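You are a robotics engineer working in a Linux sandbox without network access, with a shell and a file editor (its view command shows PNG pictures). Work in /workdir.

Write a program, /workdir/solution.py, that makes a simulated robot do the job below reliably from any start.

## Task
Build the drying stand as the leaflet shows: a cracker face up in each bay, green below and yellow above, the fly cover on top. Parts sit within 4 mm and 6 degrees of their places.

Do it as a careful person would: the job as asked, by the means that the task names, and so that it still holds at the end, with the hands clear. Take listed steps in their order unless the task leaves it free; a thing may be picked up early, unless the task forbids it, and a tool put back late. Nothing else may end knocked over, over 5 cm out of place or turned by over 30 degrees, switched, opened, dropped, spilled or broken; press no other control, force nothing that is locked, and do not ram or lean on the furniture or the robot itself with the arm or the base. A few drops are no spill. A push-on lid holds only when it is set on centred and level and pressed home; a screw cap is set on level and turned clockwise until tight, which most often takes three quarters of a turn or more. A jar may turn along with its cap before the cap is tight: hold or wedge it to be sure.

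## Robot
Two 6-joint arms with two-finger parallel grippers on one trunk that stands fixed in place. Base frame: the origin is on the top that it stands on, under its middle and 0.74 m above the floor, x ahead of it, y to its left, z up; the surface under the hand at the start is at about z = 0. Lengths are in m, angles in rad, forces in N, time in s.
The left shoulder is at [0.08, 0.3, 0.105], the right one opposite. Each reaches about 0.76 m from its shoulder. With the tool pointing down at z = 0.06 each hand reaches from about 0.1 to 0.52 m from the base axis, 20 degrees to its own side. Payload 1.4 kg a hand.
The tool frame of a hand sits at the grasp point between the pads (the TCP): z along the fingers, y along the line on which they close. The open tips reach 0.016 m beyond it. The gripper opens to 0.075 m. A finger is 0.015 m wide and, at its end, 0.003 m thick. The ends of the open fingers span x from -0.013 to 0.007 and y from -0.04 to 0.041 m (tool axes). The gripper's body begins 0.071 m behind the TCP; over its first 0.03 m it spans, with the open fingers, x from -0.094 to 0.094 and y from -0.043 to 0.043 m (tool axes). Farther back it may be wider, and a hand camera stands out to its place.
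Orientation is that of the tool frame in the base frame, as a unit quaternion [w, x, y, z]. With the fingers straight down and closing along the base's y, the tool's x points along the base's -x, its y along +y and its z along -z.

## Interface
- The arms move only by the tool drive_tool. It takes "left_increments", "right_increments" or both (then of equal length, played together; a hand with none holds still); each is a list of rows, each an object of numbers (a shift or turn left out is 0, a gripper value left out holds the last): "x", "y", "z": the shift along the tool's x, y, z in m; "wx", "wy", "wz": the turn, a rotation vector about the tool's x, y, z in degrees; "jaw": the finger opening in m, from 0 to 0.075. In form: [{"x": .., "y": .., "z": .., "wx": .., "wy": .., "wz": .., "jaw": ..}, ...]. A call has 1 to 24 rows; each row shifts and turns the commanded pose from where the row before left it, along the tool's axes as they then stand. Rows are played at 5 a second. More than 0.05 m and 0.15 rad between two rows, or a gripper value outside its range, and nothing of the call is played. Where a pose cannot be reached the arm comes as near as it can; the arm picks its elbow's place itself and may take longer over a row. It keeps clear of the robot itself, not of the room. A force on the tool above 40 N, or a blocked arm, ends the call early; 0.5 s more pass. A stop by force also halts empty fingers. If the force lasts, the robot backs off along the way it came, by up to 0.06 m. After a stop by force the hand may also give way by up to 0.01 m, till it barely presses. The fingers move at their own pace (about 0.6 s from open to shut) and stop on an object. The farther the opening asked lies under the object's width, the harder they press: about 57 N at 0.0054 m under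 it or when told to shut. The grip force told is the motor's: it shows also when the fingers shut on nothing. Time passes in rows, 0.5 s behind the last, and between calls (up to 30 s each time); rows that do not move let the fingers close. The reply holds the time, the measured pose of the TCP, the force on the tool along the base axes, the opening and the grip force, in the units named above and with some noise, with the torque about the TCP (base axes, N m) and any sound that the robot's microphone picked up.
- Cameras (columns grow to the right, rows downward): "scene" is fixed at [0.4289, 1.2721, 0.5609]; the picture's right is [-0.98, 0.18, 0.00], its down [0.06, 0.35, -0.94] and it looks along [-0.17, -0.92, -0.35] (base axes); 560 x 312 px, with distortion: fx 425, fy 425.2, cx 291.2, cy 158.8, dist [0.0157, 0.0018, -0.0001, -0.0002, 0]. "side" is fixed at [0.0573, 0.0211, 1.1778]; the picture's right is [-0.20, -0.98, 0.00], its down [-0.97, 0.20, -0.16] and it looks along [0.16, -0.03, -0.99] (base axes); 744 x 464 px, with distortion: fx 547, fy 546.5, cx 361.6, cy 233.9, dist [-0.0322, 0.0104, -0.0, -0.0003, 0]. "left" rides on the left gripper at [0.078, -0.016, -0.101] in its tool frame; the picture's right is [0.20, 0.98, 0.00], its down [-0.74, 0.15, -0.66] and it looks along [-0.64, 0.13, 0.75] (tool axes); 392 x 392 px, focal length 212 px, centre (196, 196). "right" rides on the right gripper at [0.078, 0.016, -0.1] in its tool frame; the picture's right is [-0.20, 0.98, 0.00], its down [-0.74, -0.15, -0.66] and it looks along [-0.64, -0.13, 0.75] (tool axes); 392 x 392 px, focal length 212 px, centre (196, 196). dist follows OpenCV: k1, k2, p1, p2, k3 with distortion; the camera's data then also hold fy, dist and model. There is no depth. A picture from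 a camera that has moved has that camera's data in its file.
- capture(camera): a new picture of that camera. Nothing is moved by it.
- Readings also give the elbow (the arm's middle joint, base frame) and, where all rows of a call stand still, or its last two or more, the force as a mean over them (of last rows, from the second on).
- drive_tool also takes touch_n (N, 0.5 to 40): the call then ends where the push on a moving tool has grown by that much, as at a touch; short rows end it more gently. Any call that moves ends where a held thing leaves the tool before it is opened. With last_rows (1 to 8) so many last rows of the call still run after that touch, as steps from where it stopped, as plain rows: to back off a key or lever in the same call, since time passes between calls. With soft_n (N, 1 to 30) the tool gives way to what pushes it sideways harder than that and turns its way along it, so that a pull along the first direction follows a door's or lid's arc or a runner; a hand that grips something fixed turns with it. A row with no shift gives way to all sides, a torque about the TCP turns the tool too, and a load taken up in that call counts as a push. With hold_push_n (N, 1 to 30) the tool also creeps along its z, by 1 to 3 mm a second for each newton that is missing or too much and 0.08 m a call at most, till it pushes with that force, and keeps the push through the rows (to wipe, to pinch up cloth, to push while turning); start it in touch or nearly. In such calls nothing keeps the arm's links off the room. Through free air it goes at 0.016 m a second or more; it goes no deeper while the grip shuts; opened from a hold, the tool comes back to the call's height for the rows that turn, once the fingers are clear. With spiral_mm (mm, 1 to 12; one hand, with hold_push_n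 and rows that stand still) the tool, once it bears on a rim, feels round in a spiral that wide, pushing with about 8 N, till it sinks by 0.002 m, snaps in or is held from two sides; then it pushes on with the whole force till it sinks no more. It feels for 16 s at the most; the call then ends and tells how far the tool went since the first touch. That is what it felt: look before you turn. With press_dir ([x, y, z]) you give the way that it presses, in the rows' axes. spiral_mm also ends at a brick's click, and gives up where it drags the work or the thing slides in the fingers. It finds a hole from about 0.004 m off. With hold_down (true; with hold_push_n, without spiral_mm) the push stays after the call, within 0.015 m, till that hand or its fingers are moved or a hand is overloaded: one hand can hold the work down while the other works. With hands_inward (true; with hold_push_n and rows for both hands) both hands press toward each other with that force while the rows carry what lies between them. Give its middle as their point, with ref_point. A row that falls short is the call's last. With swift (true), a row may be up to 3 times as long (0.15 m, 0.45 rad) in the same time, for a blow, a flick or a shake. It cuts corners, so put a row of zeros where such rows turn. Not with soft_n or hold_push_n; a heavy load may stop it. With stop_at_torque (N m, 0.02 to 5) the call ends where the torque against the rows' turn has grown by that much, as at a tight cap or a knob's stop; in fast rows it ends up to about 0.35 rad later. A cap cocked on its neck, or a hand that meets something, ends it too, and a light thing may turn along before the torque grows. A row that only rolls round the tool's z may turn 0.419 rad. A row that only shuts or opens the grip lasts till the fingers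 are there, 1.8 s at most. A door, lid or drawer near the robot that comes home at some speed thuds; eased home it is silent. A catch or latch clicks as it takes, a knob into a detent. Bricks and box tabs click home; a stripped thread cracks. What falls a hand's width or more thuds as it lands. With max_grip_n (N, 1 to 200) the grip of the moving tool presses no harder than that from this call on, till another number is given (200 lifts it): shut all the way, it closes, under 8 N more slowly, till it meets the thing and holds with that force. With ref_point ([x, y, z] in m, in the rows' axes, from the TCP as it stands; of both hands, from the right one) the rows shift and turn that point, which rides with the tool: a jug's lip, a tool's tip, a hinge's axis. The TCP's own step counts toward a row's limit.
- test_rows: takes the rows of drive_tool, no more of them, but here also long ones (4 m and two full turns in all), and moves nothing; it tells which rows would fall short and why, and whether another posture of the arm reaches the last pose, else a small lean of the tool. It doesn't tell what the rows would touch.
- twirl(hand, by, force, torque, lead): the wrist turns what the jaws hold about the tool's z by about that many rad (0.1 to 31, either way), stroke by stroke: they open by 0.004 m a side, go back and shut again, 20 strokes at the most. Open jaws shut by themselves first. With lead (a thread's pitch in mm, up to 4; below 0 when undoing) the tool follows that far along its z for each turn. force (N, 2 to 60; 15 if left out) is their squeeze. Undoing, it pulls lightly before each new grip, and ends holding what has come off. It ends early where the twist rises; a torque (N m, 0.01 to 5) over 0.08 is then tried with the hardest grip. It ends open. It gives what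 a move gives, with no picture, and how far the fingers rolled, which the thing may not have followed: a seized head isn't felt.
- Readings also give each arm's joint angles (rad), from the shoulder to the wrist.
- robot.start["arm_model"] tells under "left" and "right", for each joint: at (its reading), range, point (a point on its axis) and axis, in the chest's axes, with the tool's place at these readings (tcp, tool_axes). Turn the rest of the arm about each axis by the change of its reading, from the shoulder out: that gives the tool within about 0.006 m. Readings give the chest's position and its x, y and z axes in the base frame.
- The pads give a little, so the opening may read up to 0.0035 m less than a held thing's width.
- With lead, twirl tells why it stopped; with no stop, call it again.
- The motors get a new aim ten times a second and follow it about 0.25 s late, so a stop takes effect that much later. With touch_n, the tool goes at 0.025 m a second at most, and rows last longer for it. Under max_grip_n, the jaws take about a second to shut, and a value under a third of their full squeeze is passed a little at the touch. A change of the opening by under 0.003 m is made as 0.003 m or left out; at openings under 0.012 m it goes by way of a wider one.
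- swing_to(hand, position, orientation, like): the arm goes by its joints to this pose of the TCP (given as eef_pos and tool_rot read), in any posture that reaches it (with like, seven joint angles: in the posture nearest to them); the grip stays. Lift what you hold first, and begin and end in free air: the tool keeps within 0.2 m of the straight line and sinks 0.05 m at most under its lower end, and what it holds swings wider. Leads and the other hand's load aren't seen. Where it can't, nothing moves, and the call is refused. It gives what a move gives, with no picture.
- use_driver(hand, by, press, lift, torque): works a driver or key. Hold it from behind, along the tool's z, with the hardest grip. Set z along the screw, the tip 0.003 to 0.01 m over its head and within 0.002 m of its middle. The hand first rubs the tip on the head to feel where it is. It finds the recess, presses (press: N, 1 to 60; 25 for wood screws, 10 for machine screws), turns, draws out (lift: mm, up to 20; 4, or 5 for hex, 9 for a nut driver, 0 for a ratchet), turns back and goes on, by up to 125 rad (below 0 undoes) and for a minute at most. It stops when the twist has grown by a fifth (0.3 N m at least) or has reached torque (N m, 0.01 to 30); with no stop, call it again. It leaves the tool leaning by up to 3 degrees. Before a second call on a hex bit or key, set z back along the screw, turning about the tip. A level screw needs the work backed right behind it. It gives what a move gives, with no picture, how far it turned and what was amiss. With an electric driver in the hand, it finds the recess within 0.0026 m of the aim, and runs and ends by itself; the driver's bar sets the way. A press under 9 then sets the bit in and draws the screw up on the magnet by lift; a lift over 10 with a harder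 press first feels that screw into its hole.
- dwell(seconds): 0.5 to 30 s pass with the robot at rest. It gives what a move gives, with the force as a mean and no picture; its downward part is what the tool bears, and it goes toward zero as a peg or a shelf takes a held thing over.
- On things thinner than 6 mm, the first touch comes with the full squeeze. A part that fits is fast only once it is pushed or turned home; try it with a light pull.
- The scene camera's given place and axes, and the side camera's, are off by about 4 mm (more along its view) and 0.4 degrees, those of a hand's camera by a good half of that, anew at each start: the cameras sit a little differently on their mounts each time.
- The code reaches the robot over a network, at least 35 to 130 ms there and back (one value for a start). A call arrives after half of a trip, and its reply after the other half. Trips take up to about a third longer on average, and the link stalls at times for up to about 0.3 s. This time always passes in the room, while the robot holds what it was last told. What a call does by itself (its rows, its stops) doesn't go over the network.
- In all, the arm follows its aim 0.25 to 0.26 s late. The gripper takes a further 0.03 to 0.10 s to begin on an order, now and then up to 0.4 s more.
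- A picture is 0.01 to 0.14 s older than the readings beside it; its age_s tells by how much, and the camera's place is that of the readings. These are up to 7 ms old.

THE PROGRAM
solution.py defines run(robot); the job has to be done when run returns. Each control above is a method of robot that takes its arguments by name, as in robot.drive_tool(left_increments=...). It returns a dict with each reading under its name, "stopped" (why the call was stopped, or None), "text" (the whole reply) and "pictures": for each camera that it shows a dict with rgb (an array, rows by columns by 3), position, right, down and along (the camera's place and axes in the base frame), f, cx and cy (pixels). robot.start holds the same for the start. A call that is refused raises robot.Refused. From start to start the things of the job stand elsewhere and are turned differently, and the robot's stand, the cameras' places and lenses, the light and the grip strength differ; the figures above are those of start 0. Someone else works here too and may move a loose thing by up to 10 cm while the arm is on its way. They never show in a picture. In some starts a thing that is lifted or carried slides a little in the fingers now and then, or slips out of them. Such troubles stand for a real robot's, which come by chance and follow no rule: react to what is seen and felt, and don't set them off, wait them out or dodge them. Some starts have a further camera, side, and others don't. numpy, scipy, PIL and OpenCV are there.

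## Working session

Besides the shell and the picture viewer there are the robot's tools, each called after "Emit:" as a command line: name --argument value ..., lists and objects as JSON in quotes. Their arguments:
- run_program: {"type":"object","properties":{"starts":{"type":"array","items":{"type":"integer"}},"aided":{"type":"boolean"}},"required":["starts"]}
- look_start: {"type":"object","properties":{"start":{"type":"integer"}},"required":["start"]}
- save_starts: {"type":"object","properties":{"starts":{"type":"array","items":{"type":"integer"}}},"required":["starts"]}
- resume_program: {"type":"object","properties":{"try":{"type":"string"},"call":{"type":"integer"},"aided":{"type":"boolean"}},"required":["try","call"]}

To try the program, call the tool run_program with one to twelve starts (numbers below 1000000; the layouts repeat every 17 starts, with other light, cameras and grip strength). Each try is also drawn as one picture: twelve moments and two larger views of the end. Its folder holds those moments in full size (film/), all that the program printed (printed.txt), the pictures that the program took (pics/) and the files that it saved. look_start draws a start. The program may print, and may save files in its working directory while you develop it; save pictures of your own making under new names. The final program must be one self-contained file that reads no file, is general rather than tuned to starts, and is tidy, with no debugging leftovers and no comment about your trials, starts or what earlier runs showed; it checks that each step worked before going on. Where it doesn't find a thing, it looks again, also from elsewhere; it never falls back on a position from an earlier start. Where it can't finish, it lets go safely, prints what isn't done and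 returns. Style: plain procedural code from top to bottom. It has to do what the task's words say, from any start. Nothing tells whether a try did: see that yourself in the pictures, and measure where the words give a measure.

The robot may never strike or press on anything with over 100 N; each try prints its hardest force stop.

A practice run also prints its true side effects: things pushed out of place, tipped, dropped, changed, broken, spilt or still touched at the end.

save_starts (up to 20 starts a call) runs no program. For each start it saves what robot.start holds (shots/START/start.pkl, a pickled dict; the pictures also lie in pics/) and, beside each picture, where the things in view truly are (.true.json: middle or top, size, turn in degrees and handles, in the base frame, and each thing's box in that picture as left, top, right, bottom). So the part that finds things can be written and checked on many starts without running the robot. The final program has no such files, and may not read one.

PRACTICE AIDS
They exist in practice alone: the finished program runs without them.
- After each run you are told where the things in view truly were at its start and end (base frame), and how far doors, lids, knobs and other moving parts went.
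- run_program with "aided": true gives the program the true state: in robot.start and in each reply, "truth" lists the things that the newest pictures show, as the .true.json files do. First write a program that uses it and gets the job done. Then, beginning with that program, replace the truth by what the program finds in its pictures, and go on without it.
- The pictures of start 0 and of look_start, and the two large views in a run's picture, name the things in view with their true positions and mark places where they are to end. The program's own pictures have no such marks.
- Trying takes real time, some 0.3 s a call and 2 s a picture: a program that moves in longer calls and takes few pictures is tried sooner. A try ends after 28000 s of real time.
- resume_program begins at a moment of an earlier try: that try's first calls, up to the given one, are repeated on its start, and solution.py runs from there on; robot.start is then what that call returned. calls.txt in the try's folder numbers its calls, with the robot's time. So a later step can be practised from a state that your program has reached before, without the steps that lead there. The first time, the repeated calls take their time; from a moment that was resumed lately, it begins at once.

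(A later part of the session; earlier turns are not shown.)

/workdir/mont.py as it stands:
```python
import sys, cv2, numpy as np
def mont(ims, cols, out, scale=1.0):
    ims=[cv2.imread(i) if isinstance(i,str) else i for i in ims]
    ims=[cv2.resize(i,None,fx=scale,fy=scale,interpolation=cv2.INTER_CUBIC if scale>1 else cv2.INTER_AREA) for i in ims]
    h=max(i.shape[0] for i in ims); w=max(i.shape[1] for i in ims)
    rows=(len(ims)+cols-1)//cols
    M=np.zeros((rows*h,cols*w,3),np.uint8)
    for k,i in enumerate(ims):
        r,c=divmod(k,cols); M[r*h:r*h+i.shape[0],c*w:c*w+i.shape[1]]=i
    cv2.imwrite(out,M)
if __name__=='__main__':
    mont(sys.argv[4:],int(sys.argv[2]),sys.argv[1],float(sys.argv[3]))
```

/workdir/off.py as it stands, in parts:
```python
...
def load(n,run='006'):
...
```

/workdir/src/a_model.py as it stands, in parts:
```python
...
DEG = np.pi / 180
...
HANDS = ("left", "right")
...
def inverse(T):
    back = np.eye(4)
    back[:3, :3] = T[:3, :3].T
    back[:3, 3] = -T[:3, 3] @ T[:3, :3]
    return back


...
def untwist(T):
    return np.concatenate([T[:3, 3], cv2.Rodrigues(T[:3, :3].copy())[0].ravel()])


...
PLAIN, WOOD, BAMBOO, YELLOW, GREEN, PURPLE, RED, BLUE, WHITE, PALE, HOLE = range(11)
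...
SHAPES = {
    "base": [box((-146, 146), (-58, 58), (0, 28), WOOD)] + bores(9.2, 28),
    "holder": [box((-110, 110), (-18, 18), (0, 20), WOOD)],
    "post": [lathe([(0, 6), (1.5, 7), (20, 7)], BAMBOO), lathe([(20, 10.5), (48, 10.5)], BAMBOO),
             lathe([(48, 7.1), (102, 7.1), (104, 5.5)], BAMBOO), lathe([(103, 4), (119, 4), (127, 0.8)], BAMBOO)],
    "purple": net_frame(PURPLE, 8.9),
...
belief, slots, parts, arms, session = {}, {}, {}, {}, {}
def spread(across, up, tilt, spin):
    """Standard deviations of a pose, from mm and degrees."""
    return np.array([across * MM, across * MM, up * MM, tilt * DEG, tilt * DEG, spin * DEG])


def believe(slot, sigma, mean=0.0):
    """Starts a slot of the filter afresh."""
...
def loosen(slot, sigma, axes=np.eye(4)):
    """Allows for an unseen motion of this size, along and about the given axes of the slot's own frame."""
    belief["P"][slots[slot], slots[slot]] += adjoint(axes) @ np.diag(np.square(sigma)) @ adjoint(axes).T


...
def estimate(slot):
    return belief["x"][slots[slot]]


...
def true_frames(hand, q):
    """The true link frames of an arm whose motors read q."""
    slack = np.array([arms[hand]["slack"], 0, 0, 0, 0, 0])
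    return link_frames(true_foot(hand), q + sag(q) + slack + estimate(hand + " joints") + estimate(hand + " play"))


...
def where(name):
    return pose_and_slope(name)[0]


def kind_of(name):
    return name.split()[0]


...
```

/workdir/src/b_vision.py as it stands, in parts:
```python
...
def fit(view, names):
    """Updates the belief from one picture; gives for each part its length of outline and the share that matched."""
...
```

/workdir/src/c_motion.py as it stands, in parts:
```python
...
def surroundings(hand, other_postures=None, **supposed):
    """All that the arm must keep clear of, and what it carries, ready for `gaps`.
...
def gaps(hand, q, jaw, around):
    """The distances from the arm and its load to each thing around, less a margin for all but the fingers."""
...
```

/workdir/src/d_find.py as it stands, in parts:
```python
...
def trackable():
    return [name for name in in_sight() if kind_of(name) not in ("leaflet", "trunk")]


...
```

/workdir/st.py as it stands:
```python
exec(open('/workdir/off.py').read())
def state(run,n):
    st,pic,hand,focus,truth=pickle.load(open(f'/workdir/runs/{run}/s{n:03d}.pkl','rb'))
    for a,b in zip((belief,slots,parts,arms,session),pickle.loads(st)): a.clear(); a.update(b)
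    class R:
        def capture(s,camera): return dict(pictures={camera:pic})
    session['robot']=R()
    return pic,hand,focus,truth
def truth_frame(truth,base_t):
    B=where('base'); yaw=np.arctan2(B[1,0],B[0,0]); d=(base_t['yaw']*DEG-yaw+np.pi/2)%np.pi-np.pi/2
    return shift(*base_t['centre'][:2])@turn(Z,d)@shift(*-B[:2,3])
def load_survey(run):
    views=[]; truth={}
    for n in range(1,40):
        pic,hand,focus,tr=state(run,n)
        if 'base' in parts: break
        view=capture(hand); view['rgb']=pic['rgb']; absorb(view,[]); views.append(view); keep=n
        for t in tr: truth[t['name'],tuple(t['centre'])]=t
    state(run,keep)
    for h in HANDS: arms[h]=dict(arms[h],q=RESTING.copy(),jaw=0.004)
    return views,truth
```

```bash
cd /workdir && tail -22 runs/012_start25/log.txt | cut -c1-260; for d in runs/012_*; do echo == $d; grep -E "GONE|STOPPED|FAILED|search|OFF|MOVED|SOUND|-> False|-> None cpu|JUMP" $d/log.txt | grep -v "inspect" | cut -c1-210; done
```

```text
230 t326 exam 88r 89l post 1 27/0.84 20/1.00 d(-0.2,0.0,0.4) r(0.0,-0.1,0.0) truth[0.301, 0.181, 0.072] err(0.2,0.2,-0.1) tilt 0.1/0 low yellow 2 12/0.29
230 t326 << leave post 1 left on base (299,180,8) -> True cpu7.6
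230 t326 in_place post 1 (-0.1,-0.2,0.4) (-0.1,0.0) doubt0 truth[0.301, 0.181, 0.072] err(0.2,0.2,-0.1) tilt 0.1/0 True
230 t326 << install ['post 1'] -> post 1 cpu10.3
230 t326 >> inspect ['post 0', 'post 3', 'post 2', 'post 1']
231 t333 << travel l(0.0,-0.6,1.5,1.2,0.0,0.0) -> True cpu0.0
232 t339 << travel r(0.7,0.6,1.0,1.4,-0.4,0.5) -> True cpu0.1
232 t339 << go_to_view right -> True cpu0.5
233 t339 look 90r post 1 45/0.92 d(0.2,0.1,0.0) r(-0.1,0.1,-0.0) truth[0.301, 0.181, 0.072] err(0.5,0.4,-0.1) tilt 0.1/0
234 t343 << travel r(0.0,-0.6,1.5,1.2,0.0,0.0) -> True cpu0.0
235 t346 << travel l(-0.3,0.2,1.5,1.3,0.5,-0.3) -> True cpu0.0
235 t346 << go_to_view left -> True cpu0.4
236 t346 look 91l post 1 30/1.00 d(-0.1,-0.3,-0.0) r(0.2,-0.0,0.0) truth[0.301, 0.181, 0.072] err(0.4,-0.1,-0.1) tilt 0.2/0
236 t346 << inspect ['post 0', 'post 3', 'post 2', 'post 1'] -> None cpu1.4
236 t346 in_place post 0 (0.1,-0.1,1.0) (-0.2,-0.1) doubt0 truth[0.373, -0.077, 0.072] err(-0.2,-0.3,0.5) tilt 0.2/0 True
236 t346 in_place post 3 (0.3,0.6,0.8) (-0.0,-0.2) doubt0 truth[0.358, 0.185, 0.072] err(0.6,-0.7,0.3) tilt 0.2/0 True
236 t346 in_place post 2 (0.2,-0.3,0.5) (0.1,-0.2) doubt0 truth[0.316, -0.08, 0.072] err(-0.8,-0.4,-0.0) tilt 0.2/0 True
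236 t346 in_place post 1 (-0.3,-0.3,0.4) (-0.1,-0.1) doubt0 truth[0.301, 0.181, 0.072] err(0.4,-0.1,-0.1) tilt 0.2/0 True
236 t346 >> install ['purple']
236 t346 << plan_move  -> (None, False) cpu1.9
236 t346 << install ['purple'] -> None cpu1.9
237 t351 << travel l(0.0,-0.6,1.5,1.2,0.0,0.0) -> True cpu0.0
== runs/012_start23
363 t524 exam 149r 150l green 1 23/1.00 50/0.81 d(1.3,-2.6,-1.0) r(-0.1,0.1,0.0) truth[0.335, -0.14, 0.111] err(1.3,-1.1,-0.6) tilt 0.8/2 JUMP
415 t598 exam 166r 167l green 2 21/0.95 43/0.55 d(3.4,-0.3,-0.2) r(0.8,-2.5,-0.2) truth[0.336, -0.062, 0.121] err(2.2,0.0,-0.4) tilt 2.3/1 JUMP low cover 32/0.33
443 t632 exam 176r 177l green 2 31/1.00 70/0.93 d(-2.0,3.4,0.4) r(2.1,-4.5,-0.0) truth[0.333, -0.058, 0.066] err(1.0,-0.8,0.2) tilt 5.0/0 JUMP low yellow 1 10/0.39
443 t632 in_place green 2 (2.7,0.1,0.4) (-3.6,-4.5) doubt0 truth[0.333, -0.058, 0.066] err(1.0,-0.8,0.2) tilt 5.0/0 OFF
525 t750 exam 202l 203r red 138/0.92 124/0.92 d(0.6,-0.2,-3.1) r(0.5,0.9,-0.2) truth[0.332, -0.142, 0.157] err(0.3,-0.9,0.3) tilt 0.9/1 yaw-0.0 JUMP
614 t872 exam GONE 237r yellow 2 72/0.00 d(-0.0,-0.0,0.0) r(0.0,0.0,0.0) truth[0.426, 0.125, 0.014] err(21.8,-49.2,0.8) tilt 0.4/0 low yellow 2 72/0.00
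615 t873 << take yellow 2 right lean-30 jaw75 room45 q(0.8,0.8,1.1,0.8,0.3,0.5) wary1 -> False cpu0.6
615 t873 >> search yellow 2
623 t896 << search yellow 2 -> True cpu2.1
667 t957 exam 255r 256l yellow 2 40/0.85 73/0.89 d(-0.2,-0.5,0.4) r(-1.4,-3.9,-0.1) truth[0.335, -0.14, 0.122] err(-0.9,0.0,0.2) tilt 4.1/0 JUMP
== runs/012_start25
236 t346 << install ['purple'] -> None cpu1.9
== runs/012_start28
131 t205 << travel l(-0.9,0.1,1.7,1.3,0.3,-1.5) -> False cpu3.2
131 t205 << take post 1 left lean15 jaw40 room55 q(-0.9,0.2,1.9,1.1,0.3,-1.5) wary1 -> False cpu3.2
452 t608 exam 174r 175l green 2 56/0.95 70/0.99 d(-0.1,-0.2,-0.0) r(-0.1,-3.7,0.0) truth[0.351, 0.041, 0.066] err(0.1,-1.1,0.1) tilt 3.7/0 JUMP low base 44/0.34
769 t1070 exam 284r 285l cover 199/0.81 91/0.97 d(0.7,-3.9,0.8) r(0.2,-1.5,0.2) truth[0.35, 0.036, 0.154] err(-0.6,-0.9,0.2) tilt 1.5/0 yaw0.2 JUMP
769 t1070 in_place cover (4.4,-0.3,0.8) (-0.4,2.7) doubt0 truth[0.35, 0.036, 0.154] err(-0.6,-0.9,0.2) tilt 1.5/0 yaw0.2 OFF
809 t1125 in_place cover (-0.3,1.3,2.0) (0.2,2.7) doubt0 truth[0.352, 0.041, 0.154] err(-1.0,-1.0,1.4) tilt 1.4/0 yaw0.2 OFF
== runs/012_start30
125 t217 << travel l(-1.5,0.0,1.8,1.4,-0.2,1.2) -> False cpu4.1
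125 t217 << take post 1 left lean15 jaw40 room55 q(-1.5,0.0,2.0,1.1,-0.2,1.2) wary1 -> False cpu4.2
325 t494 exam 132r 133l green 0 40/0.82 65/0.95 d(-1.2,-1.3,-4.2) r(0.2,0.0,0.1) truth[0.281, 0.049, 0.106] err(-0.3,-1.4,0.3) tilt 0.6/0 JUMP
353 t529 exam GONE 145l green 2 67/0.00 d(-0.0,0.1,0.0) r(0.0,-0.0,-0.0) truth[0.253, 0.389, 0.014] err(-27.9,44.2,0.2) tilt 1.4/0 low green 2 67/0.00
355 t532 << take green 2 left lean-22 jaw75 room45 q(0.6,-0.3,2.5,0.7,-0.3,-1.1) wary1 -> False cpu0.8
355 t532 >> search green 2
359 t543 << go_to_view right -> False cpu0.3
359 t543 << look_for green 2 -> False cpu0.3
365 t562 << look_for green 2 -> False cpu0.3
368 t572 << go_to_view right -> False cpu0.2
368 t572 << search green 2 -> True cpu5.3
466 t717 >> search base
473 t738 << search base -> True cpu1.3
482 t749 << take red right lean-22 jaw26 room45 q(0.1,-0.4,2.5,0.6,-0.1,-0.1) wary1 -> False cpu0.3
== runs/012_start32
341 t478 exam 142l 143r green 0 30/1.00 73/0.96 d(0.8,-2.3,0.7) r(-4.7,-1.1,0.0) truth[0.333, -0.231, 0.066] err(-0.1,-0.5,0.1) tilt 4.8/0 JUMP
341 t478 in_place green 0 (-1.6,-0.8,0.7) (3.1,4.5) doubt0 truth[0.333, -0.231, 0.066] err(-0.1,-0.5,0.1) tilt 4.8/0 OFF
447 t634 exam 185l 186r green 2 31/0.97 44/0.84 d(-0.4,0.3,1.4) r(-2.7,2.8,0.1) truth[0.333, -0.073, 0.091] err(-0.0,-1.0,-0.3) tilt 3.7/1 JUMP low green 1 21/0.35
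468 t656 in_place green 2 (2.3,-1.0,0.2) (0.1,0.3) doubt0 truth[0.332, -0.073, 0.066] err(1.6,0.8,0.0) tilt 0.1/0 OFF
539 t762 exam 219l 220r red 188/0.96 123/0.98 d(-0.7,-0.1,-3.8) r(0.1,0.6,-0.0) truth[0.332, -0.152, 0.162] err(0.1,-1.7,0.1) tilt 0.1/0 yaw0.1 JUMP
581 t816 exam GONE 238r yellow 0 57/0.00 d(0.0,0.0,0.0) r(0.0,0.0,0.0) truth[0.165, -0.078, 0.006] err(-81.5,-19.6,-0.4) tilt 1.5/0 low yellow 0 57/0.00
583 t819 << take yellow 0 right lean-15 jaw75 room45 q(1.5,-0.3,2.4,0.7,-0.2,-0.8) wary1 -> False cpu0.2
583 t819 >> search yellow 0
590 t843 << look_for yellow 0 -> False cpu0.1
596 t867 << search yellow 0 -> True cpu3.9
753 t1096 exam 300r cover 71/0.80 d(1.0,3.9,3.4) r(2.4,-0.3,-0.6) truth[0.462, -0.135, 0.073] err(1.1,1.7,3.4) tilt 2.2/1 yaw-0.0 JUMP
759 t1106 exam 301l 302r cover 195/0.77 80/0.75 d(-1.2,-2.8,-2.0) r(-1.6,-1.6,0.1) truth[0.331, -0.154, 0.196] err(-0.9,-0.1,0.6) tilt 2.1/2 yaw0.1 JUMP
== runs/012_start34
== runs/012_start35
475 t655 exam GONE 180r red 211/0.01 d(0.0,0.0,0.0) r(0.0,0.0,0.0) truth[0.482, -0.481, 0.008] err(-51.9,1.8,0.0) tilt 0.0/0 yaw2.2 low red 211/0.01
476 t656 << take red right lean-15 jaw26 room45 q(-0.4,0.4,1.7,0.9,-0.2,-1.2) wary1 -> False cpu0.2
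476 t656 >> search red
477 t660 << go_to_view left -> False cpu0.2
480 t667 << look_for red -> False cpu0.6
486 t683 << search red -> True cpu4.5
704 t999 << take cover right lean-22 jaw48 room45 q(0.5,0.8,1.0,1.1,-0.3,-0.8) wary1 -> False cpu0.6
754 t1074 in_place cover (2.1,1.4,0.4) (-1.3,-0.4) doubt0 truth[0.33, -0.042, 0.154] err(-0.7,-0.1,-0.2) tilt 1.1/0 yaw0.3 OFF
754 t1074 in_place cover (2.1,1.4,0.4) (-1.3,-0.4) doubt0 truth[0.33, -0.042, 0.154] err(-0.7,-0.1,-0.2) tilt 1.1/0 yaw0.3 OFF
754 t1074 in_place cover (2.1,1.4,0.4) (-1.3,-0.4) doubt0 truth[0.33, -0.042, 0.154] err(-0.7,-0.1,-0.2) tilt 1.1/0 yaw0.3 OFF
== runs/012_start36
59 t128 exam 19l 20r post 3 28/1.00 28/1.00 d(-0.0,0.3,-4.9) r(-0.0,-0.1,-0.0) truth[0.315, -0.319, 0.142] err(-0.9,-1.0,0.6) tilt 0.1/0 JUMP
688 t964 exam 262r cover 72/0.73 d(0.4,-5.0,0.4) r(0.5,-1.2,-0.5) truth[0.428, -0.195, 0.076] err(-0.2,-6.3,0.5) tilt 0.0/1 yaw-0.4 JUMP
694 t974 exam 263l 264r cover 117/0.91 75/0.68 d(-0.3,4.6,0.0) r(-0.1,-1.0,0.1) truth[0.287, -0.182, 0.2] err(-0.7,-1.0,-0.4) tilt 1.7/1 yaw0.0 JUMP
== runs/012_start37
371 t515 in_place green 0 (1.0,-2.0,0.1) (0.0,-0.1) doubt0 truth[0.329, -0.226, 0.066] err(0.8,-0.2,-0.2) tilt 0.0/0 OFF
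438 t607 exam 166r 167l green 1 20/0.93 60/0.94 d(1.3,-2.5,-1.2) r(-0.4,-0.2,0.1) truth[0.332, -0.151, 0.11] err(0.4,-0.5,-1.0) tilt 0.5/2 JUMP
461 t633 exam 174r 175l green 1 20/0.92 66/0.94 d(-0.3,-0.0,-5.3) r(-2.7,-2.3,0.1) truth[0.331, -0.148, 0.067] err(0.5,-1.6,-0.8) tilt 3.4/0 JUMP
534 t752 in_place green 2 (1.5,-2.3,0.2) (-0.0,-0.1) doubt0 truth[0.341, -0.071, 0.066] err(-0.6,0.7,-0.2) tilt 0.1/0 OFF
534 t752 in_place green 2 (1.5,-2.3,0.2) (-0.0,-0.1) doubt0 truth[0.341, -0.071, 0.066] err(-0.6,0.7,-0.2) tilt 0.1/0 OFF
534 t752 in_place green 2 (1.5,-2.3,0.2) (-0.0,-0.1) doubt0 truth[0.341, -0.071, 0.066] err(-0.6,0.7,-0.2) tilt 0.1/0 OFF
600 t858 exam 223l 224r red 113/0.83 144/0.87 d(-0.3,0.4,-4.2) r(0.5,1.1,0.1) truth[0.335, -0.149, 0.161] err(0.9,0.1,0.0) tilt 1.0/1 yaw0.7 JUMP
697 t1005 << take yellow 1 right lean-30 jaw75 room45 q(0.8,0.9,0.8,0.9,0.4,0.7) wary1 -> False cpu0.6
== runs/012_start39
203 t314 exam 76l 77r post 1 52/0.55 32/0.58 d(8.0,6.1,13.1) r(-0.8,-1.4,0.1) truth[0.308, -0.285, 0.136] err(6.7,6.7,13.9) tilt 1.3/1 JUMP low base 98/0.00,holder 71/0.00,post 0 13/0.00,purple 184/0.03,red 71/
211 t323 exam 78l 79r post 1 23/0.80 22/0.43 d(-2.3,-3.2,-1.7) r(-1.2,1.4,0.3) truth[0.303, -0.293, 0.092] err(6.2,5.3,11.4) tilt 1.5/2 JUMP low base 92/0.03,holder 68/0.02,cover 22/0.15
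217 t332 exam 80l 81r post 1 34/0.83 21/0.30 d(-3.4,-9.3,-1.0) r(-6.3,3.0,0.3) truth[0.302, -0.296, 0.126] err(6.2,5.7,9.8) tilt 9.5/11 JUMP low base 96/0.03,holder 68/0.00,post 0 13/0.32,purple 202/0.32,cover 
226 t347 << leave post 1 right on base (302,-282,8) -> False cpu7.4
230 t364 << go_to_view left -> False cpu0.3
231 t364 exam 84r post 1 9/0.89 d(-2.4,3.8,0.2) r(1.8,1.5,-0.0) truth[0.309, -0.281, 0.146] err(-1.9,-4.2,10.1) tilt 2.4/1 JUMP
247 t390 << leave post 1 right on base (302,-282,8) -> False cpu2.6
251 t398 exam 88l 89r post 1 44/0.98 6/0.70 d(0.9,1.9,-9.5) r(0.4,0.1,0.0) truth[0.243, -0.166, 0.146] err(-0.2,-2.5,0.3) tilt 0.9/1 JUMP
499 t713 exam 188r 189l green 1 16/0.99 60/0.95 d(2.2,-1.9,-0.8) r(-2.2,-2.4,0.1) truth[0.341, -0.157, 0.066] err(0.9,-0.6,-0.8) tilt 3.4/0 JUMP low yellow 0 30/0.28
806 t1175   glide r by (0.0,0.0,40.2) err (0.0,0.0,-40.2) (0.00,0.00,0.00) F (-1,-0,-1) jaw 48.0 FAILED
== runs/012_start41
187 t275 exam 76l 77r post 2 27/0.94 8/0.83 d(-2.2,2.0,-0.6) r(0.4,0.6,0.2) truth[0.289, -0.079, 0.146] err(-0.1,0.3,0.3) tilt 0.8/1 JUMP
536 t725 >> search base
543 t745 << look_for base -> False cpu1.2
549 t764 << search base -> True cpu5.0
== runs/012_start44
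596 t849 << travel l(0.3,-0.1,2.4,1.2,0.3,-0.5) -> False cpu1.6
596 t849 << take yellow 0 left lean30 jaw68 room35 q(0.3,0.0,2.5,1.1,0.3,-0.5) wary1 -> False cpu1.6
650 t935 exam GONE 256l cover 60/0.22 d(0.0,-0.0,0.0) r(0.0,0.0,0.0) truth[0.464, 0.093, 0.026] err(9.3,63.0,0.0) tilt 0.0/0 yaw0.0 low cover 60/0.22
651 t936 << take cover left lean-45 jaw48 room45 q(-0.1,0.5,1.5,0.9,0.8,1.3) wary1 -> False cpu0.5
651 t936 >> search cover
659 t958 << search cover -> True cpu2.4
689 t1007 exam 266l 267r cover 245/0.83 73/0.67 d(0.7,-2.4,-2.2) r(0.1,-0.6,-0.0) truth[0.345, 0.166, 0.2] err(3.2,-0.2,-1.9) tilt 1.5/1 yaw-0.3 JUMP
695 t1014 exam 268l 269r cover 221/0.78 72/0.66 d(-0.6,2.0,2.8) r(-0.2,0.3,0.4) truth[0.347, 0.172, 0.174] err(-0.2,-1.1,-1.2) tilt 0.5/2 yaw0.1 JUMP
```

```bash
cd /workdir && awk '$1>=183 && $1<=262' runs/012_start39/log.txt | cut -c1-330
```

```text
183 t276 exam 69l 70r post 2 39/0.99 23/0.77 d(-0.1,-0.1,0.4) r(-0.0,0.0,-0.0) truth[0.314, -0.025, 0.072] err(-0.9,0.7,-0.1) tilt 0.0/0
183 t276 << leave post 2 right on base (304,-20,8) -> True cpu3.4
183 t276 in_place post 2 (0.2,0.3,0.4) (0.0,-0.0) doubt0 truth[0.314, -0.025, 0.072] err(-0.9,0.7,-0.1) tilt 0.0/0 True
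183 t276 << install ['post 1', 'post 2'] -> post 2 cpu5.9
183 t276 >> install ['post 1']
183 t276 << plan_move  -> ('post 1 right jaw40 room65 cost0.2 q(0.2,-0.2,2.3,1.1,-0.3,1.5)', False) cpu0.8
183 t276 >> take post 1 right lean15 jaw40 room65 q(0.2,-0.2,2.3,1.1,-0.3,1.5) wary1
184 t278 << set_jaw r 40 -> 40.4/0N 40.2/0N cpu0.0
185 t282 << travel l(0.0,-0.6,1.5,1.2,0.0,0.0) -> True cpu0.0
188 t292 << travel r(0.2,-0.2,2.0,1.4,-0.3,1.5) -> True cpu0.3
189 t292 exam 71r post 1 17/1.00 d(-0.1,0.1,-0.0) r(-0.0,0.1,0.0) truth[0.24, -0.171, 0.069] err(-0.2,0.4,-0.0) tilt 0.2/0
190 t294   glide r by (0.6,-1.2,-27.5) err (-1.1,0.3,0.5) (-0.04,0.04,-0.11) F (-0,0,-0) jaw 40.2 
191 t294 exam 72r post 1 21/1.00 d(0.0,0.0,0.0) r(0.1,-0.1,0.0) truth[0.24, -0.171, 0.069] err(-0.3,0.3,-0.0) tilt 0.3/0
192 t296   glide r by (0.8,-0.5,-26.4) err (0.8,0.1,0.1) (0.40,-0.25,-0.03) F (1,0,0) jaw 40.2 
193 t296 exam 73r post 1 35/1.00 d(-0.0,0.1,0.0) r(0.0,-0.1,-0.0) truth[0.24, -0.171, 0.069] err(-0.3,0.3,-0.0) tilt 0.3/0
194 t298   glide r by (-1.2,-0.0,-14.1) err (-0.1,-0.8,1.1) (0.03,0.06,-0.25) F (-1,-1,0) jaw 40.2 
195 t298 exam 74r post 1 42/1.00 d(-0.1,-0.0,0.0) r(-0.0,-0.0,-0.0) truth[0.24, -0.171, 0.069] err(-0.3,0.2,-0.0) tilt 0.3/0
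196 t300 << set_jaw r 0 -> 40.4/0N 13.0/26N cpu0.0
197 t302   glide r by (0.0,0.0,12.0) err (-0.5,-0.0,-2.3) (-0.05,0.32,0.13) F (-1,-0,-1) jaw 13.0 
198 t304   glide r by (0.0,0.0,58.5) err (0.2,0.3,0.7) (0.02,-0.16,-0.13) F (-0,0,-1) jaw 13.0 
199 t304 exam 75r post 1 17/0.94 d(0.7,0.1,0.2) r(-0.1,-0.3,-0.0) truth[0.24, -0.171, 0.137] err(-0.7,0.5,1.1) tilt 0.3/0
199 t304 << take post 1 right lean15 jaw40 room65 q(0.2,-0.2,2.3,1.1,-0.3,1.5) wary1 -> True cpu1.3
199 t304 >> leave post 1 right on base (302,-282,8)
199 t304 << leaving_stance  -> post 1 right jaw40 room65 cost0.2 q(-0.3,-0.1,2.1,1.1,-0.3,1.5) cpu0.0
200 t308 << travel r(-0.3,-0.1,1.9,1.4,-0.3,1.5) -> True cpu0.0
201 t314 << travel l(-0.8,1.0,0.5,1.0,1.0,-0.8) -> True cpu0.1
201 t314 << go_to_view left -> True cpu0.6
203 t314 exam 76l 77r post 1 52/0.55 32/0.58 d(8.0,6.1,13.1) r(-0.8,-1.4,0.1) truth[0.308, -0.285, 0.136] err(6.7,6.7,13.9) tilt 1.3/1 JUMP low base 98/0.00,holder 71/0.00,post 0 13/0.00,purple 184/0.03,red 71/0.17
204 t318   glide r by (-5.7,-8.2,-46.4) err (0.1,-0.7,2.2) (-0.08,-0.43,-0.32) F (1,0,2) jaw 13.0 
205 t319   glide r by (-0.1,0.7,-2.2) err (0.1,-0.8,2.2) (-0.07,-0.33,-0.00) F (-1,0,3) jaw 13.0 
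206 t320   glide r by (-0.1,0.8,-2.2) err (0.1,-0.5,2.0) (-0.01,-0.44,0.09) F (-2,-0,4) jaw 13.0 
207 t321   glide r by (-0.1,0.5,-2.0) err (0.6,-0.2,1.9) (0.13,-0.14,-0.43) F (-2,-1,5) jaw 13.0 
208 t322   glide r by (-0.6,0.2,-1.9) err (1.0,0.5,1.7) (0.43,-0.22,-0.18) F (-1,-0,6) jaw 13.0 
209 t323   glide r by (-1.0,-0.5,-1.7) err (1.0,0.8,1.5) (0.27,-0.20,-0.18) F (-1,-2,6) jaw 13.0 
211 t323 exam 78l 79r post 1 23/0.80 22/0.43 d(-2.3,-3.2,-1.7) r(-1.2,1.4,0.3) truth[0.303, -0.293, 0.092] err(6.2,5.3,11.4) tilt 1.5/2 JUMP low base 92/0.03,holder 68/0.02,cover 22/0.15
212 t326   glide r by (-0.2,1.1,-8.2) err (1.5,6.7,6.6) (1.78,-0.56,0.54) F (0,-0,10) jaw 13.0 
213 t327   glide r by (-1.5,-6.7,-6.6) err (1.6,5.4,6.3) (2.03,-0.61,0.17) F (-1,1,12) jaw 13.0 
214 t329   glide r by (0.0,0.0,12.0) err (0.0,-0.2,-11.7) (0.05,0.34,-0.26) F (-0,1,3) jaw 13.0 
215 t332   glide r by (0.0,0.0,48.9) err (-2.2,-6.6,-13.1) (-3.92,2.07,0.11) F (0,0,-0) jaw 13.0 
217 t332 exam 80l 81r post 1 34/0.83 21/0.30 d(-3.4,-9.3,-1.0) r(-6.3,3.0,0.3) truth[0.302, -0.296, 0.126] err(6.2,5.7,9.8) tilt 9.5/11 JUMP low base 96/0.03,holder 68/0.00,post 0 13/0.32,purple 202/0.32,cover 24/0.09,post 1 21/0.30
218 t337   glide r by (0.4,3.1,-33.5) err (-0.1,-0.7,0.1) (-0.85,0.42,0.02) F (1,1,1) jaw 13.0 
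219 t338   glide r by (0.1,0.7,-0.1) err (0.1,-0.8,0.0) (-0.08,-0.18,-0.00) F (1,-0,0) jaw 13.0 
220 t339   glide r by (-0.1,0.8,-0.0) err (-0.6,-0.2,0.0) (0.10,-0.04,-0.06) F (-0,1,-1) jaw 13.0 
222 t339 exam 82l 83r post 1 27/0.91 17/0.39 d(0.5,-1.8,-0.7) r(-1.6,0.4,0.1) truth[0.303, -0.29, 0.093] err(6.5,3.2,9.8) tilt 1.5/2 low base 90/0.02,holder 68/0.01,post 0 13/0.37,purple 187/0.29,cover 22/0.15,post 1 17/0.39
223 t342   glide r by (-0.5,0.1,-7.5) err (1.1,0.7,6.2) (0.38,-0.54,-0.07) F (0,-1,3) jaw 13.0 
224 t343   glide r by (-1.1,-0.7,-6.2) err (0.9,1.1,6.2) (0.52,-0.63,0.25) F (-1,-2,6) jaw 13.0 
225 t345   glide r by (0.0,0.0,12.0) err (-1.9,0.1,-10.8) (-0.09,0.52,-0.09) F (-1,0,-1) jaw 13.0 
226 t347   glide r by (0.0,0.0,47.4) err (1.5,0.2,-1.8) (0.04,0.46,0.00) F (-1,0,-1) jaw 13.0 
226 t347 << leave post 1 right on base (302,-282,8) -> False cpu7.4
226 t347 >> leave post 1 right on base (302,-282,8)
226 t347 << leaving_stance  -> post 1 right jaw40 room85 cost0.5 q(0.6,-0.1,2.2,1.0,0.4,-1.5) cpu0.0
227 t352 << travel l(0.0,-0.6,1.5,1.2,0.0,0.0) -> True cpu0.0
230 t364 << travel r(0.5,-0.1,2.0,1.4,0.4,-1.5) -> True cpu0.1
230 t364 << go_to_view left -> False cpu0.3
231 t364 exam 84r post 1 9/0.89 d(-2.4,3.8,0.2) r(1.8,1.5,-0.0) truth[0.309, -0.281, 0.146] err(-1.9,-4.2,10.1) tilt 2.4/1 JUMP
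232 t368   glide r by (1.8,-1.2,-52.7) err (-0.1,-0.2,1.3) (0.09,0.07,0.24) F (0,0,1) jaw 13.0 
233 t368 exam 85r post 1 8/0.88 d(-0.2,0.6,0.3) r(0.2,-0.0,0.1) truth[0.311, -0.283, 0.095] err(-2.5,-3.4,10.2) tilt 0.3/2
234 t370   glide r by (0.5,-0.1,-9.7) err (1.2,-0.2,5.9) (-0.18,-0.53,0.03) F (-1,2,6) jaw 13.0 
235 t371   glide r by (-1.2,0.2,-5.9) err (1.6,-1.3,5.6) (-0.84,-1.04,0.37) F (-1,2,7) jaw 13.0 
236 t373   glide r by (0.0,0.0,12.0) err (-1.2,1.0,-11.6) (0.18,0.95,-0.13) F (-2,-0,-0) jaw 13.0 
237 t376   glide r by (0.0,0.0,58.0) err (1.3,-0.6,-0.9) (0.06,0.51,0.17) F (-1,0,-2) jaw 13.0 
238 t376 exam 86r post 1 7/1.00 d(-0.5,2.0,-0.1) r(1.3,0.7,-0.1) truth[0.313, -0.284, 0.149] err(-2.0,-3.0,9.6) tilt 1.3/1
239 t380   glide r by (-2.0,0.5,-55.2) err (-0.7,-0.2,0.9) (0.80,0.35,-0.14) F (1,-0,0) jaw 13.0 
240 t381   glide r by (0.7,0.2,-0.9) err (-0.3,1.3,-0.7) (-0.18,-0.21,-0.33) F (0,-1,0) jaw 13.0 
241 t382   glide r by (0.3,-1.3,0.7) err (0.6,1.5,-0.3) (-0.30,0.09,0.51) F (-0,1,1) jaw 13.0 
242 t383   glide r by (-0.6,-1.5,0.3) err (0.5,0.0,0.5) (-0.04,-0.13,0.07) F (0,1,0) jaw 13.0 
243 t383 exam 87r post 1 9/1.00 d(-0.3,-0.6,-0.2) r(-0.1,0.1,0.0) truth[0.311, -0.285, 0.094] err(-1.8,-2.1,9.8) tilt 0.1/2
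244 t384   glide r by (-0.2,0.5,-8.3) err (1.0,-0.5,5.3) (-0.03,-0.54,-0.07) F (-0,2,4) jaw 13.0 
245 t385   glide r by (-1.0,0.5,-5.3) err (1.4,-1.5,4.7) (-0.38,-0.92,-0.16) F (-1,1,6) jaw 13.0 
246 t387   glide r by (0.0,0.0,12.0) err (-1.1,0.7,-10.1) (0.05,0.89,-0.06) F (-0,-0,-1) jaw 13.0 
247 t390   glide r by (0.0,0.0,56.8) err (-0.7,0.1,-0.3) (-0.00,0.42,-0.04) F (-0,0,-1) jaw 13.0 
247 t390 << leave post 1 right on base (302,-282,8) -> False cpu2.6
247 t390 >> leave post 1 right on holder (232,-167,6)
247 t390 << leaving_stance  -> post 1 right jaw40 room85 cost0.4 q(1.2,-0.1,2.3,1.0,0.5,-1.4) cpu0.0
248 t393 << travel r(1.2,-0.2,2.0,1.4,0.5,-1.4) -> True cpu0.0
249 t398 << travel l(-0.8,0.5,1.1,1.0,0.6,-0.1) -> True cpu0.0
249 t398 << go_to_view left -> True cpu0.5
251 t398 exam 88l 89r post 1 44/0.98 6/0.70 d(0.9,1.9,-9.5) r(0.4,0.1,0.0) truth[0.243, -0.166, 0.146] err(-0.2,-2.5,0.3) tilt 0.9/1 JUMP
252 t402   glide r by (-2.8,-2.1,-45.3) err (-2.1,-0.9,-1.0) (-0.09,0.19,-0.03) F (2,1,-0) jaw 13.0 
253 t403   glide r by (2.1,0.9,1.0) err (-1.0,-0.4,-1.2) (-0.16,0.33,0.16) F (0,-0,-1) jaw 13.0 
254 t404   glide r by (1.0,0.4,1.2) err (0.2,0.8,-0.5) (0.17,-0.11,0.24) F (1,-3,-2) jaw 13.0 
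255 t405   glide r by (-0.2,-0.8,0.5) err (0.4,0.4,-0.2) (0.20,-0.14,0.17) F (-1,1,-1) jaw 13.0 
256 t406   glide r by (-0.4,-0.4,0.2) err (0.5,0.8,0.8) (0.04,-0.10,-0.10) F (0,-1,-0) jaw 13.0 
257 t407   glide r by (-0.5,-0.8,-0.8) err (0.3,0.5,0.8) (0.07,-0.11,-0.30) F (-0,1,1) jaw 13.0 
259 t407 exam 90l 91r post 1 39/1.00 5/0.80 d(-0.5,1.0,-0.1) r(0.5,0.1,-0.0) truth[0.24, -0.168, 0.102] err(-0.1,-1.8,-0.3) tilt 0.8/0
260 t409   glide r by (0.1,-0.8,-8.8) err (-0.5,-1.1,0.4) (-0.06,0.07,-0.14) F (0,1,1) jaw 13.0 
261 t410   glide r by (0.5,1.1,-0.4) err (-0.2,-0.6,-0.7) (-0.17,0.07,-0.15) F (0,-0,-0) jaw 13.0 
262 t411   glide r by (0.2,0.6,0.7) err (-0.1,-0.6,-0.8) (-0.17,0.07,-0.16) F (-1,-0,-1) jaw 13.0 
```

```bash
cd /workdir && d=runs/012_start39; python3 mont.py v/a.png 3 0.66 $d/o075.jpg $d/o076.jpg $d/o077.jpg $d/o078.jpg $d/o079.jpg $d/o081.jpg
```

```text
(no output)
```

View /workdir/v/a.png

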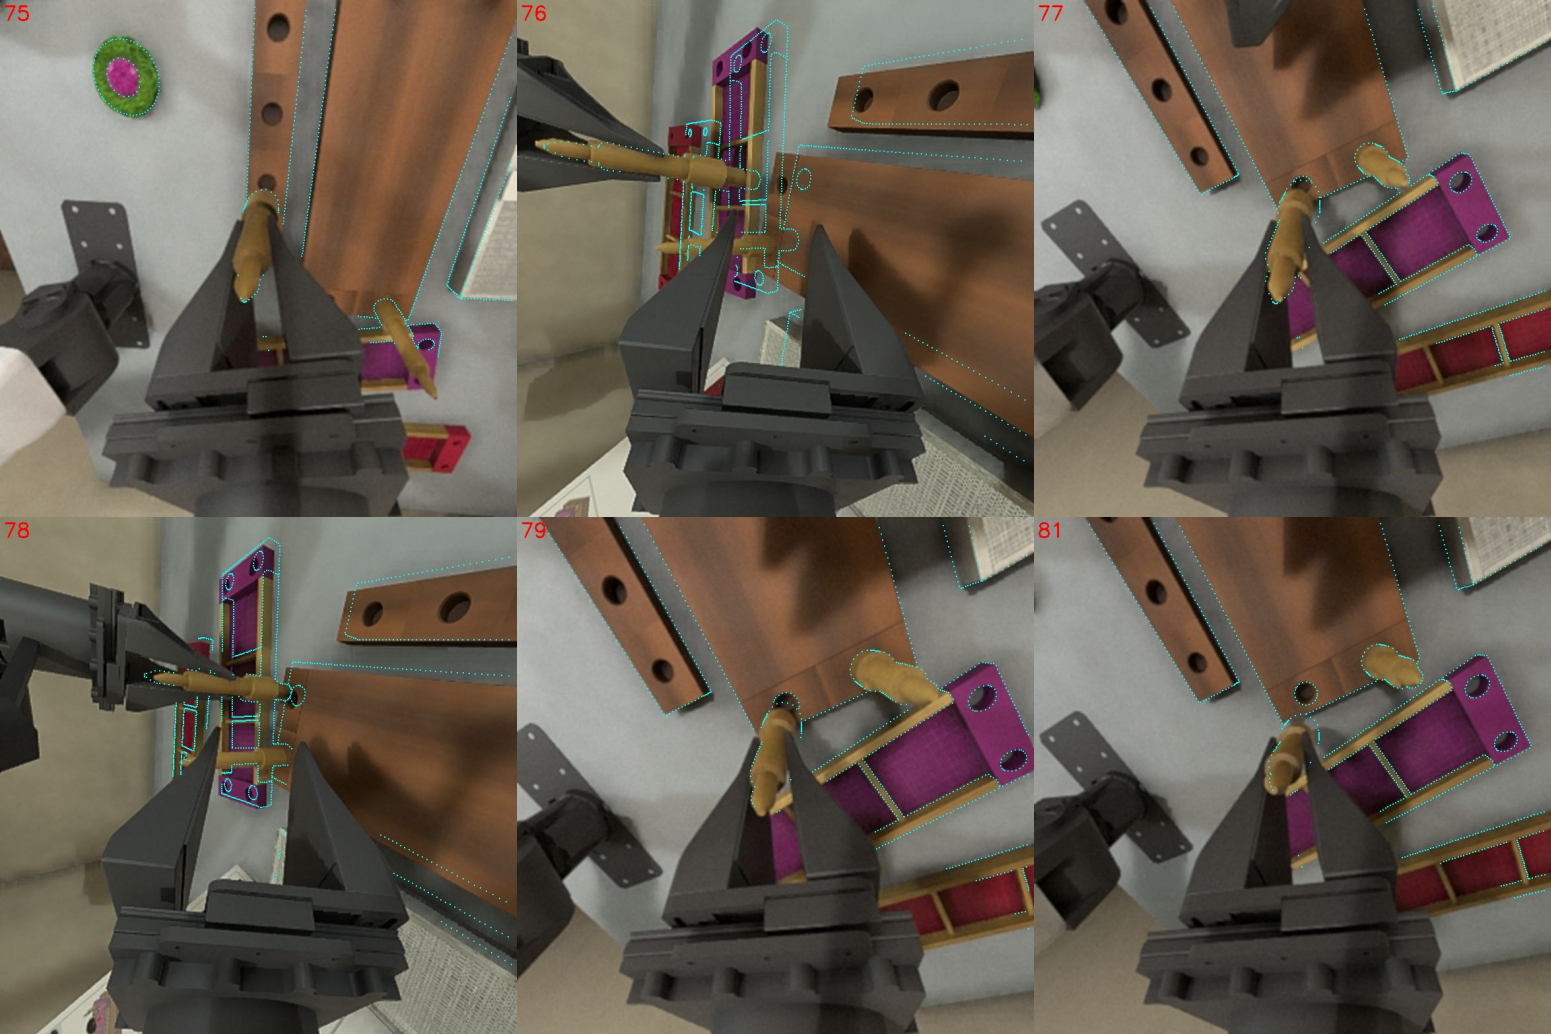

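```bash
cd /workdir && cat > t31.py <<'E'
exec(open('st.py').read())
run=sys.argv[1]
for n in map(int,sys.argv[2:]):
    pic,hand,focus,truth=state(run,n)
    view=capture(hand)
    print(n,hand,'q',arms[hand]['q'],'F',arms[hand]['force'],'age',pic.get('age_s'),'joints',estimate(hand+' joints')/DEG)
    believe(hand+' play',np.full(6,1.5*DEG)); belief[hand]=arms[hand]['posture']
    names=[m for m in trackable() if parts[m]['on'] not in HANDS]
    for k in range(2):
        v=fit(view,names)
        print({m:(round(a),round(b,2)) for m,(a,b) in v.items()}); print('play',estimate(hand+' play')/DEG,np.sqrt(np.diag(belief['P'])[slots[hand+' play']])/DEG)
        loosen(hand+' play',np.full(6,1*DEG))
    around=surroundings(hand); labels=[m for m in parts for p in SHAPES[kind_of(m)] if p['colour']!=HOLE]+['other','self','clutter','body']
    g=gaps(hand,arms[hand]['q'],arms[hand]['jaw'],around); print([(labels[i],round(g[i]*1e3)) for i in np.argsort(g)[:4]])
E
python3 t31.py 012_start39 76 78 80 69 88; sed -n 200,204p runs/012_start39/calls.txt | cut -c1-300
```

```text
76 left q [-0.783  1.06   0.562  0.995  1.024 -0.748] F [ 2.2 -2.  -1.8] age 0.032 joints [-0.06  -0.171  0.305  4.185 -3.175 -1.747]
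{'base': (100, np.float64(0.97)), 'holder': (79, np.float64(1.0)), 'post 0': (19, np.float64(1.0)), 'purple': (177, np.float64(0.99)), 'red': (94, np.float64(0.88)), 'cover': (25, np.float64(0.96))}
play [ 0.022 -1.589  6.038 -1.317  0.163  0.382] [0.059 0.3   0.575 0.38  0.101 0.115]
{'base': (100, np.float64(0.97)), 'holder': (80, np.float64(1.0)), 'post 0': (20, np.float64(1.0)), 'purple': (177, np.float64(0.98)), 'red': (94, np.float64(0.84)), 'cover': (24, np.float64(0.96))}
play [ 0.035 -2.152  7.102 -1.999  0.122  0.343] [0.058 0.285 0.546 0.366 0.101 0.114]
[('cover', 49), ('post 3', 50), ('post 3', 51), ('other', 57)]
78 left q [-0.782  1.057  0.525  1.009  1.024 -0.746] F [-1.4  1.7 -0.2] age 0.045 joints [-0.066 -0.163  0.304  4.185 -3.18  -1.748]
{'base': (92, np.float64(0.96)), 'holder': (71, np.float64(1.0)), 'post 0': (22, np.float64(1.0)), 'purple': (187, np.float64(0.94)), 'red': (54, np.float64(0.72)), 'cover': (32, np.float64(0.87))}
play [ 0.006 -2.523  5.296 -1.894  0.164  0.382] [0.067 0.404 0.775 0.491 0.119 0.126]
{'base': (93, np.float64(0.97)), 'holder': (70, np.float64(1.0)), 'post 0': (20, np.float64(1.0)), 'purple': (187, np.float64(0.94)), 'red': (54, np.float64(0.87)), 'cover': (32, np.float64(0.89))}
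play [ 0.056 -3.715  7.55  -3.256  0.134  0.369] [0.064 0.353 0.676 0.443 0.117 0.123]
[('other', 50), ('post 3', 55), ('post 3', 60), ('cover', 71)]
80 left q [-0.782  1.057  0.525  1.01   1.024 -0.746] F [-1.6  1.5 -1.3] age 0.029 joints [-0.085 -0.105  0.243  4.25  -3.193 -1.759]
{'base': (96, np.float64(0.97)), 'holder': (71, np.float64(1.0)), 'post 0': (20, np.float64(0.98)), 'purple': (198, np.float64(0.93)), 'red': (72, np.float64(0.83)), 'cover': (31, np.float64(1.0))}
play [ 0.024 -2.728  5.653 -2.154  0.2    0.399] [0.063 0.383 0.733 0.467 0.113 0.121]
{'base': (97, np.float64(0.99)), 'holder': (70, np.float64(1.0)), 'post 0': (21, np.float64(0.98)), 'purple': (199, np.float64(0.92)), 'red': (73, np.float64(0.91)), 'cover': (31, np.float64(0.92))}
play [ 0.062 -3.841  7.738 -3.414  0.149  0.375] [0.061 0.34  0.648 0.425 0.112 0.118]
[('post 3', 55), ('post 3', 60), ('other', 66), ('cover', 71)]
69 left q [-0.254  0.693  1.369  1.316  1.095 -0.254] F [ 1.6  0.1 -0.2] age 0.023 joints [-0.057 -0.165  0.309  4.179 -3.174 -1.753]
{'base': (82, np.float64(0.91)), 'holder': (49, np.float64(1.0)), 'post 0': (26, np.float64(0.97)), 'post 1': (4, np.float64(1.0)), 'post 2': (40, np.float64(0.99)), 'post 3': (49, np.float64(1.0)), 'purple': (72, np.float64(0.85)), 'red': (45, np.float64(0.82)), 'board': (49, np.float64(0.96)), 'cover': (64, np.float64(0.84)), 'green 1': (36, np.float64(0.92)), 'yellow 1': (36, np.float64(0.95)), 'yellow 2': (72, np.float64(0.95))}
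play [-0.043  0.076  0.13  -0.376  0.084 -0.021] [0.047 0.143 0.185 0.194 0.075 0.125]
{'base': (82, np.float64(0.91)), 'holder': (49, np.float64(1.0)), 'post 0': (26, np.float64(0.97)), 'post 1': (4, np.float64(1.0)), 'post 2': (40, np.float64(0.99)), 'post 3': (49, np.float64(1.0)), 'purple': (72, np.float64(0.84)), 'red': (45, np.float64(0.82)), 'board': (49, np.float64(0.94)), 'cover': (64, np.float64(0.84)), 'green 1': (36, np.float64(0.92)), 'yellow 1': (36, np.float64(0.95)), 'yellow 2': (72, np.float64(0.95))}
play [-0.045  0.065  0.153 -0.401  0.089 -0.028] [0.046 0.138 0.179 0.189 0.074 0.124]
[('clutter', 40), ('other', 45), ('post 3', 55), ('board', 56)]
88 left q [-0.824  0.535  1.125  1.034  0.608 -0.103] F [-3.2  3.6 -1.9] age 0.042 joints [-0.092 -0.097  0.222  4.265 -3.196 -1.765]
{'base': (115, np.float64(0.96)), 'holder': (82, np.float64(0.79)), 'post 0': (8, np.float64(1.0)), 'post 2': (52, np.float64(1.0)), 'post 3': (56, np.float64(1.0)), 'purple': (118, np.float64(0.86)), 'red': (78, np.float64(0.86)), 'cover': (84, np.float64(0.79))}
play [ 0.026 -0.09   0.032 -0.005 -0.099  0.11 ] [0.066 0.181 0.314 0.244 0.105 0.095]
{'base': (115, np.float64(0.96)), 'holder': (82, np.float64(0.79)), 'post 0': (8, np.float64(1.0)), 'post 2': (52, np.float64(1.0)), 'post 3': (57, np.float64(1.0)), 'purple': (118, np.float64(0.85)), 'red': (78, np.float64(0.86)), 'cover': (84, np.float64(0.78))}
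play [ 0.018 -0.1    0.047 -0.021 -0.11   0.099] [0.062 0.166 0.287 0.223 0.099 0.088]
[('other', 33), ('post 2', 34), ('post 3', 41), ('post 2', 48)]
200 307.8 s drive_tool
201 313.6 s drive_tool
202 313.7 s capture
203 313.9 s capture
204 317.8 s drive_tool
```

```bash
cd /workdir && cat > t32.py <<'E'
exec(open('st.py').read())
run=sys.argv[1]
for n in map(int,sys.argv[2:]):
    pic,hand,focus,truth=state(run,n)
    q0=arms[hand]['q'].copy(); t0=arms[hand]['tool'].copy()
    view=capture(hand); T0=where(hand)
    print(n,'q before',q0,'after',arms[hand]['q'],'tool diff',untwist(inverse(t0)@arms[hand]['tool'])*1e3,'pos',T0[:3,3],'foot',estimate(hand+' foot')*1e3)
    loosen('camera '+hand,spread(12,12,2,2))
    names=[m for m in trackable() if parts[m]['on'] not in HANDS]
    C0=where('camera '+hand)
    for k in range(2):
        v=fit(view,names); loosen('camera '+hand,spread(5,5,1,1))
    C=where('camera '+hand); print({m:(round(a),round(float(b),2)) for m,(a,b) in v.items()})
    print('camera moved',(C[:3,3]-C0[:3,3])*1e3,C0[:3,:3]@untwist(inverse(C0)@C)[3:]/DEG)
    print([f[:3,3] for f in true_frames(hand,arms[hand]['q'])])
E
python3 t32.py 012_start39 76 78 82 69; python3 - <<'E'
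import pickle
d=pickle.load(open('/workdir/shots/6/start.pkl','rb'))
for j in d['arm_model']['left']['joints'] if 'joints' in d['arm_model']['left'] else d['arm_model']['left'].items(): print(j)
E
```

```text
76 q before [-0.78   1.06   0.552  0.992  1.025 -0.746] after [-0.783  1.06   0.562  0.995  1.024 -0.748] tool diff [  1.459   3.077   2.269  -5.906   7.12  -13.713] pos [ 0.333 -0.185  0.132] foot [  4.145  -1.103  -5.27    2.313 -16.927   0.   ]
{'base': (107, 0.88), 'holder': (80, 1.0), 'post 0': (17, 0.86), 'purple': (204, 0.89), 'red': (74, 0.86), 'cover': (31, 0.82)}
camera moved [ -3.687   4.782 -10.358] [ 1.827  1.852 -0.099]
[array([0.064, 0.299, 0.1  ]), array([0.078, 0.285, 0.1  ]), array([0.24 , 0.122, 0.23 ]), array([ 0.416, -0.053,  0.277]), array([ 0.439, -0.075,  0.21 ]), array([ 0.439, -0.075,  0.21 ]), array([ 0.333, -0.185,  0.132])]
78 q before [-0.78   1.065  0.51   1.021  1.025 -0.742] after [-0.782  1.057  0.525  1.009  1.024 -0.746] tool diff [ 0.307 -0.328  0.597  0.655 -1.041  0.234] pos [ 0.333 -0.186  0.143] foot [  4.143  -1.09   -5.268   2.275 -16.975   0.   ]
{'base': (99, 0.93), 'holder': (72, 1.0), 'post 0': (16, 0.96), 'purple': (198, 0.94), 'red': (52, 0.88), 'cover': (34, 0.77)}
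camera moved [-5.109  6.265 -2.079] [ 0.055  0.072 -0.078]
[array([0.064, 0.299, 0.1  ]), array([0.078, 0.285, 0.1  ]), array([0.24 , 0.122, 0.23 ]), array([ 0.414, -0.052,  0.287]), array([ 0.438, -0.075,  0.222]), array([ 0.438, -0.075,  0.222]), array([ 0.333, -0.186,  0.143])]
82 q before [-0.78   1.06   0.521  1.012  1.027 -0.745] after [-0.782  1.058  0.523  1.01   1.024 -0.747] tool diff [ 0.309 -0.311  0.665 -1.624 -0.857  0.049] pos [ 0.333 -0.186  0.142] foot [  4.109  -0.948  -5.31    2.333 -17.131   0.   ]
{'base': (97, 0.97), 'holder': (72, 1.0), 'post 0': (18, 0.91), 'purple': (198, 0.95), 'red': (53, 0.91), 'cover': (33, 0.84)}
camera moved [-4.94   6.444 -1.499] [-0.134 -0.004 -0.152]
[array([0.064, 0.299, 0.1  ]), array([0.078, 0.285, 0.1  ]), array([0.24 , 0.122, 0.23 ]), array([ 0.414, -0.052,  0.287]), array([ 0.438, -0.075,  0.221]), array([ 0.438, -0.075,  0.221]), array([ 0.333, -0.186,  0.142])]
69 q before [-0.253  0.696  1.364  1.322  1.095 -0.25 ] after [-0.254  0.693  1.369  1.316  1.095 -0.254] tool diff [ 0.335 -0.048  0.328  0.222 -1.46   0.282] pos [0.363 0.067 0.114] foot [  4.21   -1.109  -5.207   2.262 -16.839   0.   ]
{'base': (81, 0.91), 'holder': (49, 1.0), 'post 0': (26, 0.97), 'post 1': (4, 1.0), 'post 2': (40, 0.99), 'post 3': (48, 1.0), 'purple': (72, 0.84), 'red': (45, 0.83), 'board': (49, 0.96), 'cover': (65, 0.84), 'green 1': (36, 0.92), 'yellow 1': (35, 0.91), 'yellow 2': (72, 0.95)}
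camera moved [-0.215 -0.195 -0.695] [-0.06  -0.026 -0.01 ]
[array([0.064, 0.299, 0.1  ]), array([0.084, 0.294, 0.1  ]), array([0.245, 0.251, 0.305]), array([0.482, 0.19 , 0.244]), array([0.461, 0.196, 0.173]), array([0.461, 0.196, 0.173]), array([0.363, 0.067, 0.114])]
('at', [0.00681, 0.45117, 0.0, 1.33308, 1.38597, 1.56661, 0.00698])
('range', [[-2.58309, 3.01942], [-1.53589, 2.05949], [0.0, 0.0], [0.03491, 3.05433], [-1.53589, 1.53589], [0.03491, 3.10669], [-2.05949, 2.05949]])
('point', [[0.06, 0.3, -0.0409], [0.08, 0.2998, 0.0], [0.08, 0.2998, 0.0], [0.1951, 0.2991, 0.2376], [0.4472, 0.2974, 0.2444], [0.4846, 0.2971, 0.1693], [0.4441, 0.2973, 0.1351]])
('axis', [[0.0, 0.0, -1.0], [0.0067, 1.0, 0.0], [0.0, 0.0, 0.0], [0.0067, 1.0, 0.0], [0.0067, 1.0, 0.0], [0.9996, -0.0067, -0.0285], [0.0285, 0.0039, 0.9996]])
('slides', [False, False, False, False, False, False, False])
('tcp', [0.3964, 0.2967, 0.0055])
('tool_axes', [[-0.9996, -0.0003, 0.0285], [-0.0004, 1.0, -0.0039], [-0.0285, -0.0039, -0.9996]])
```

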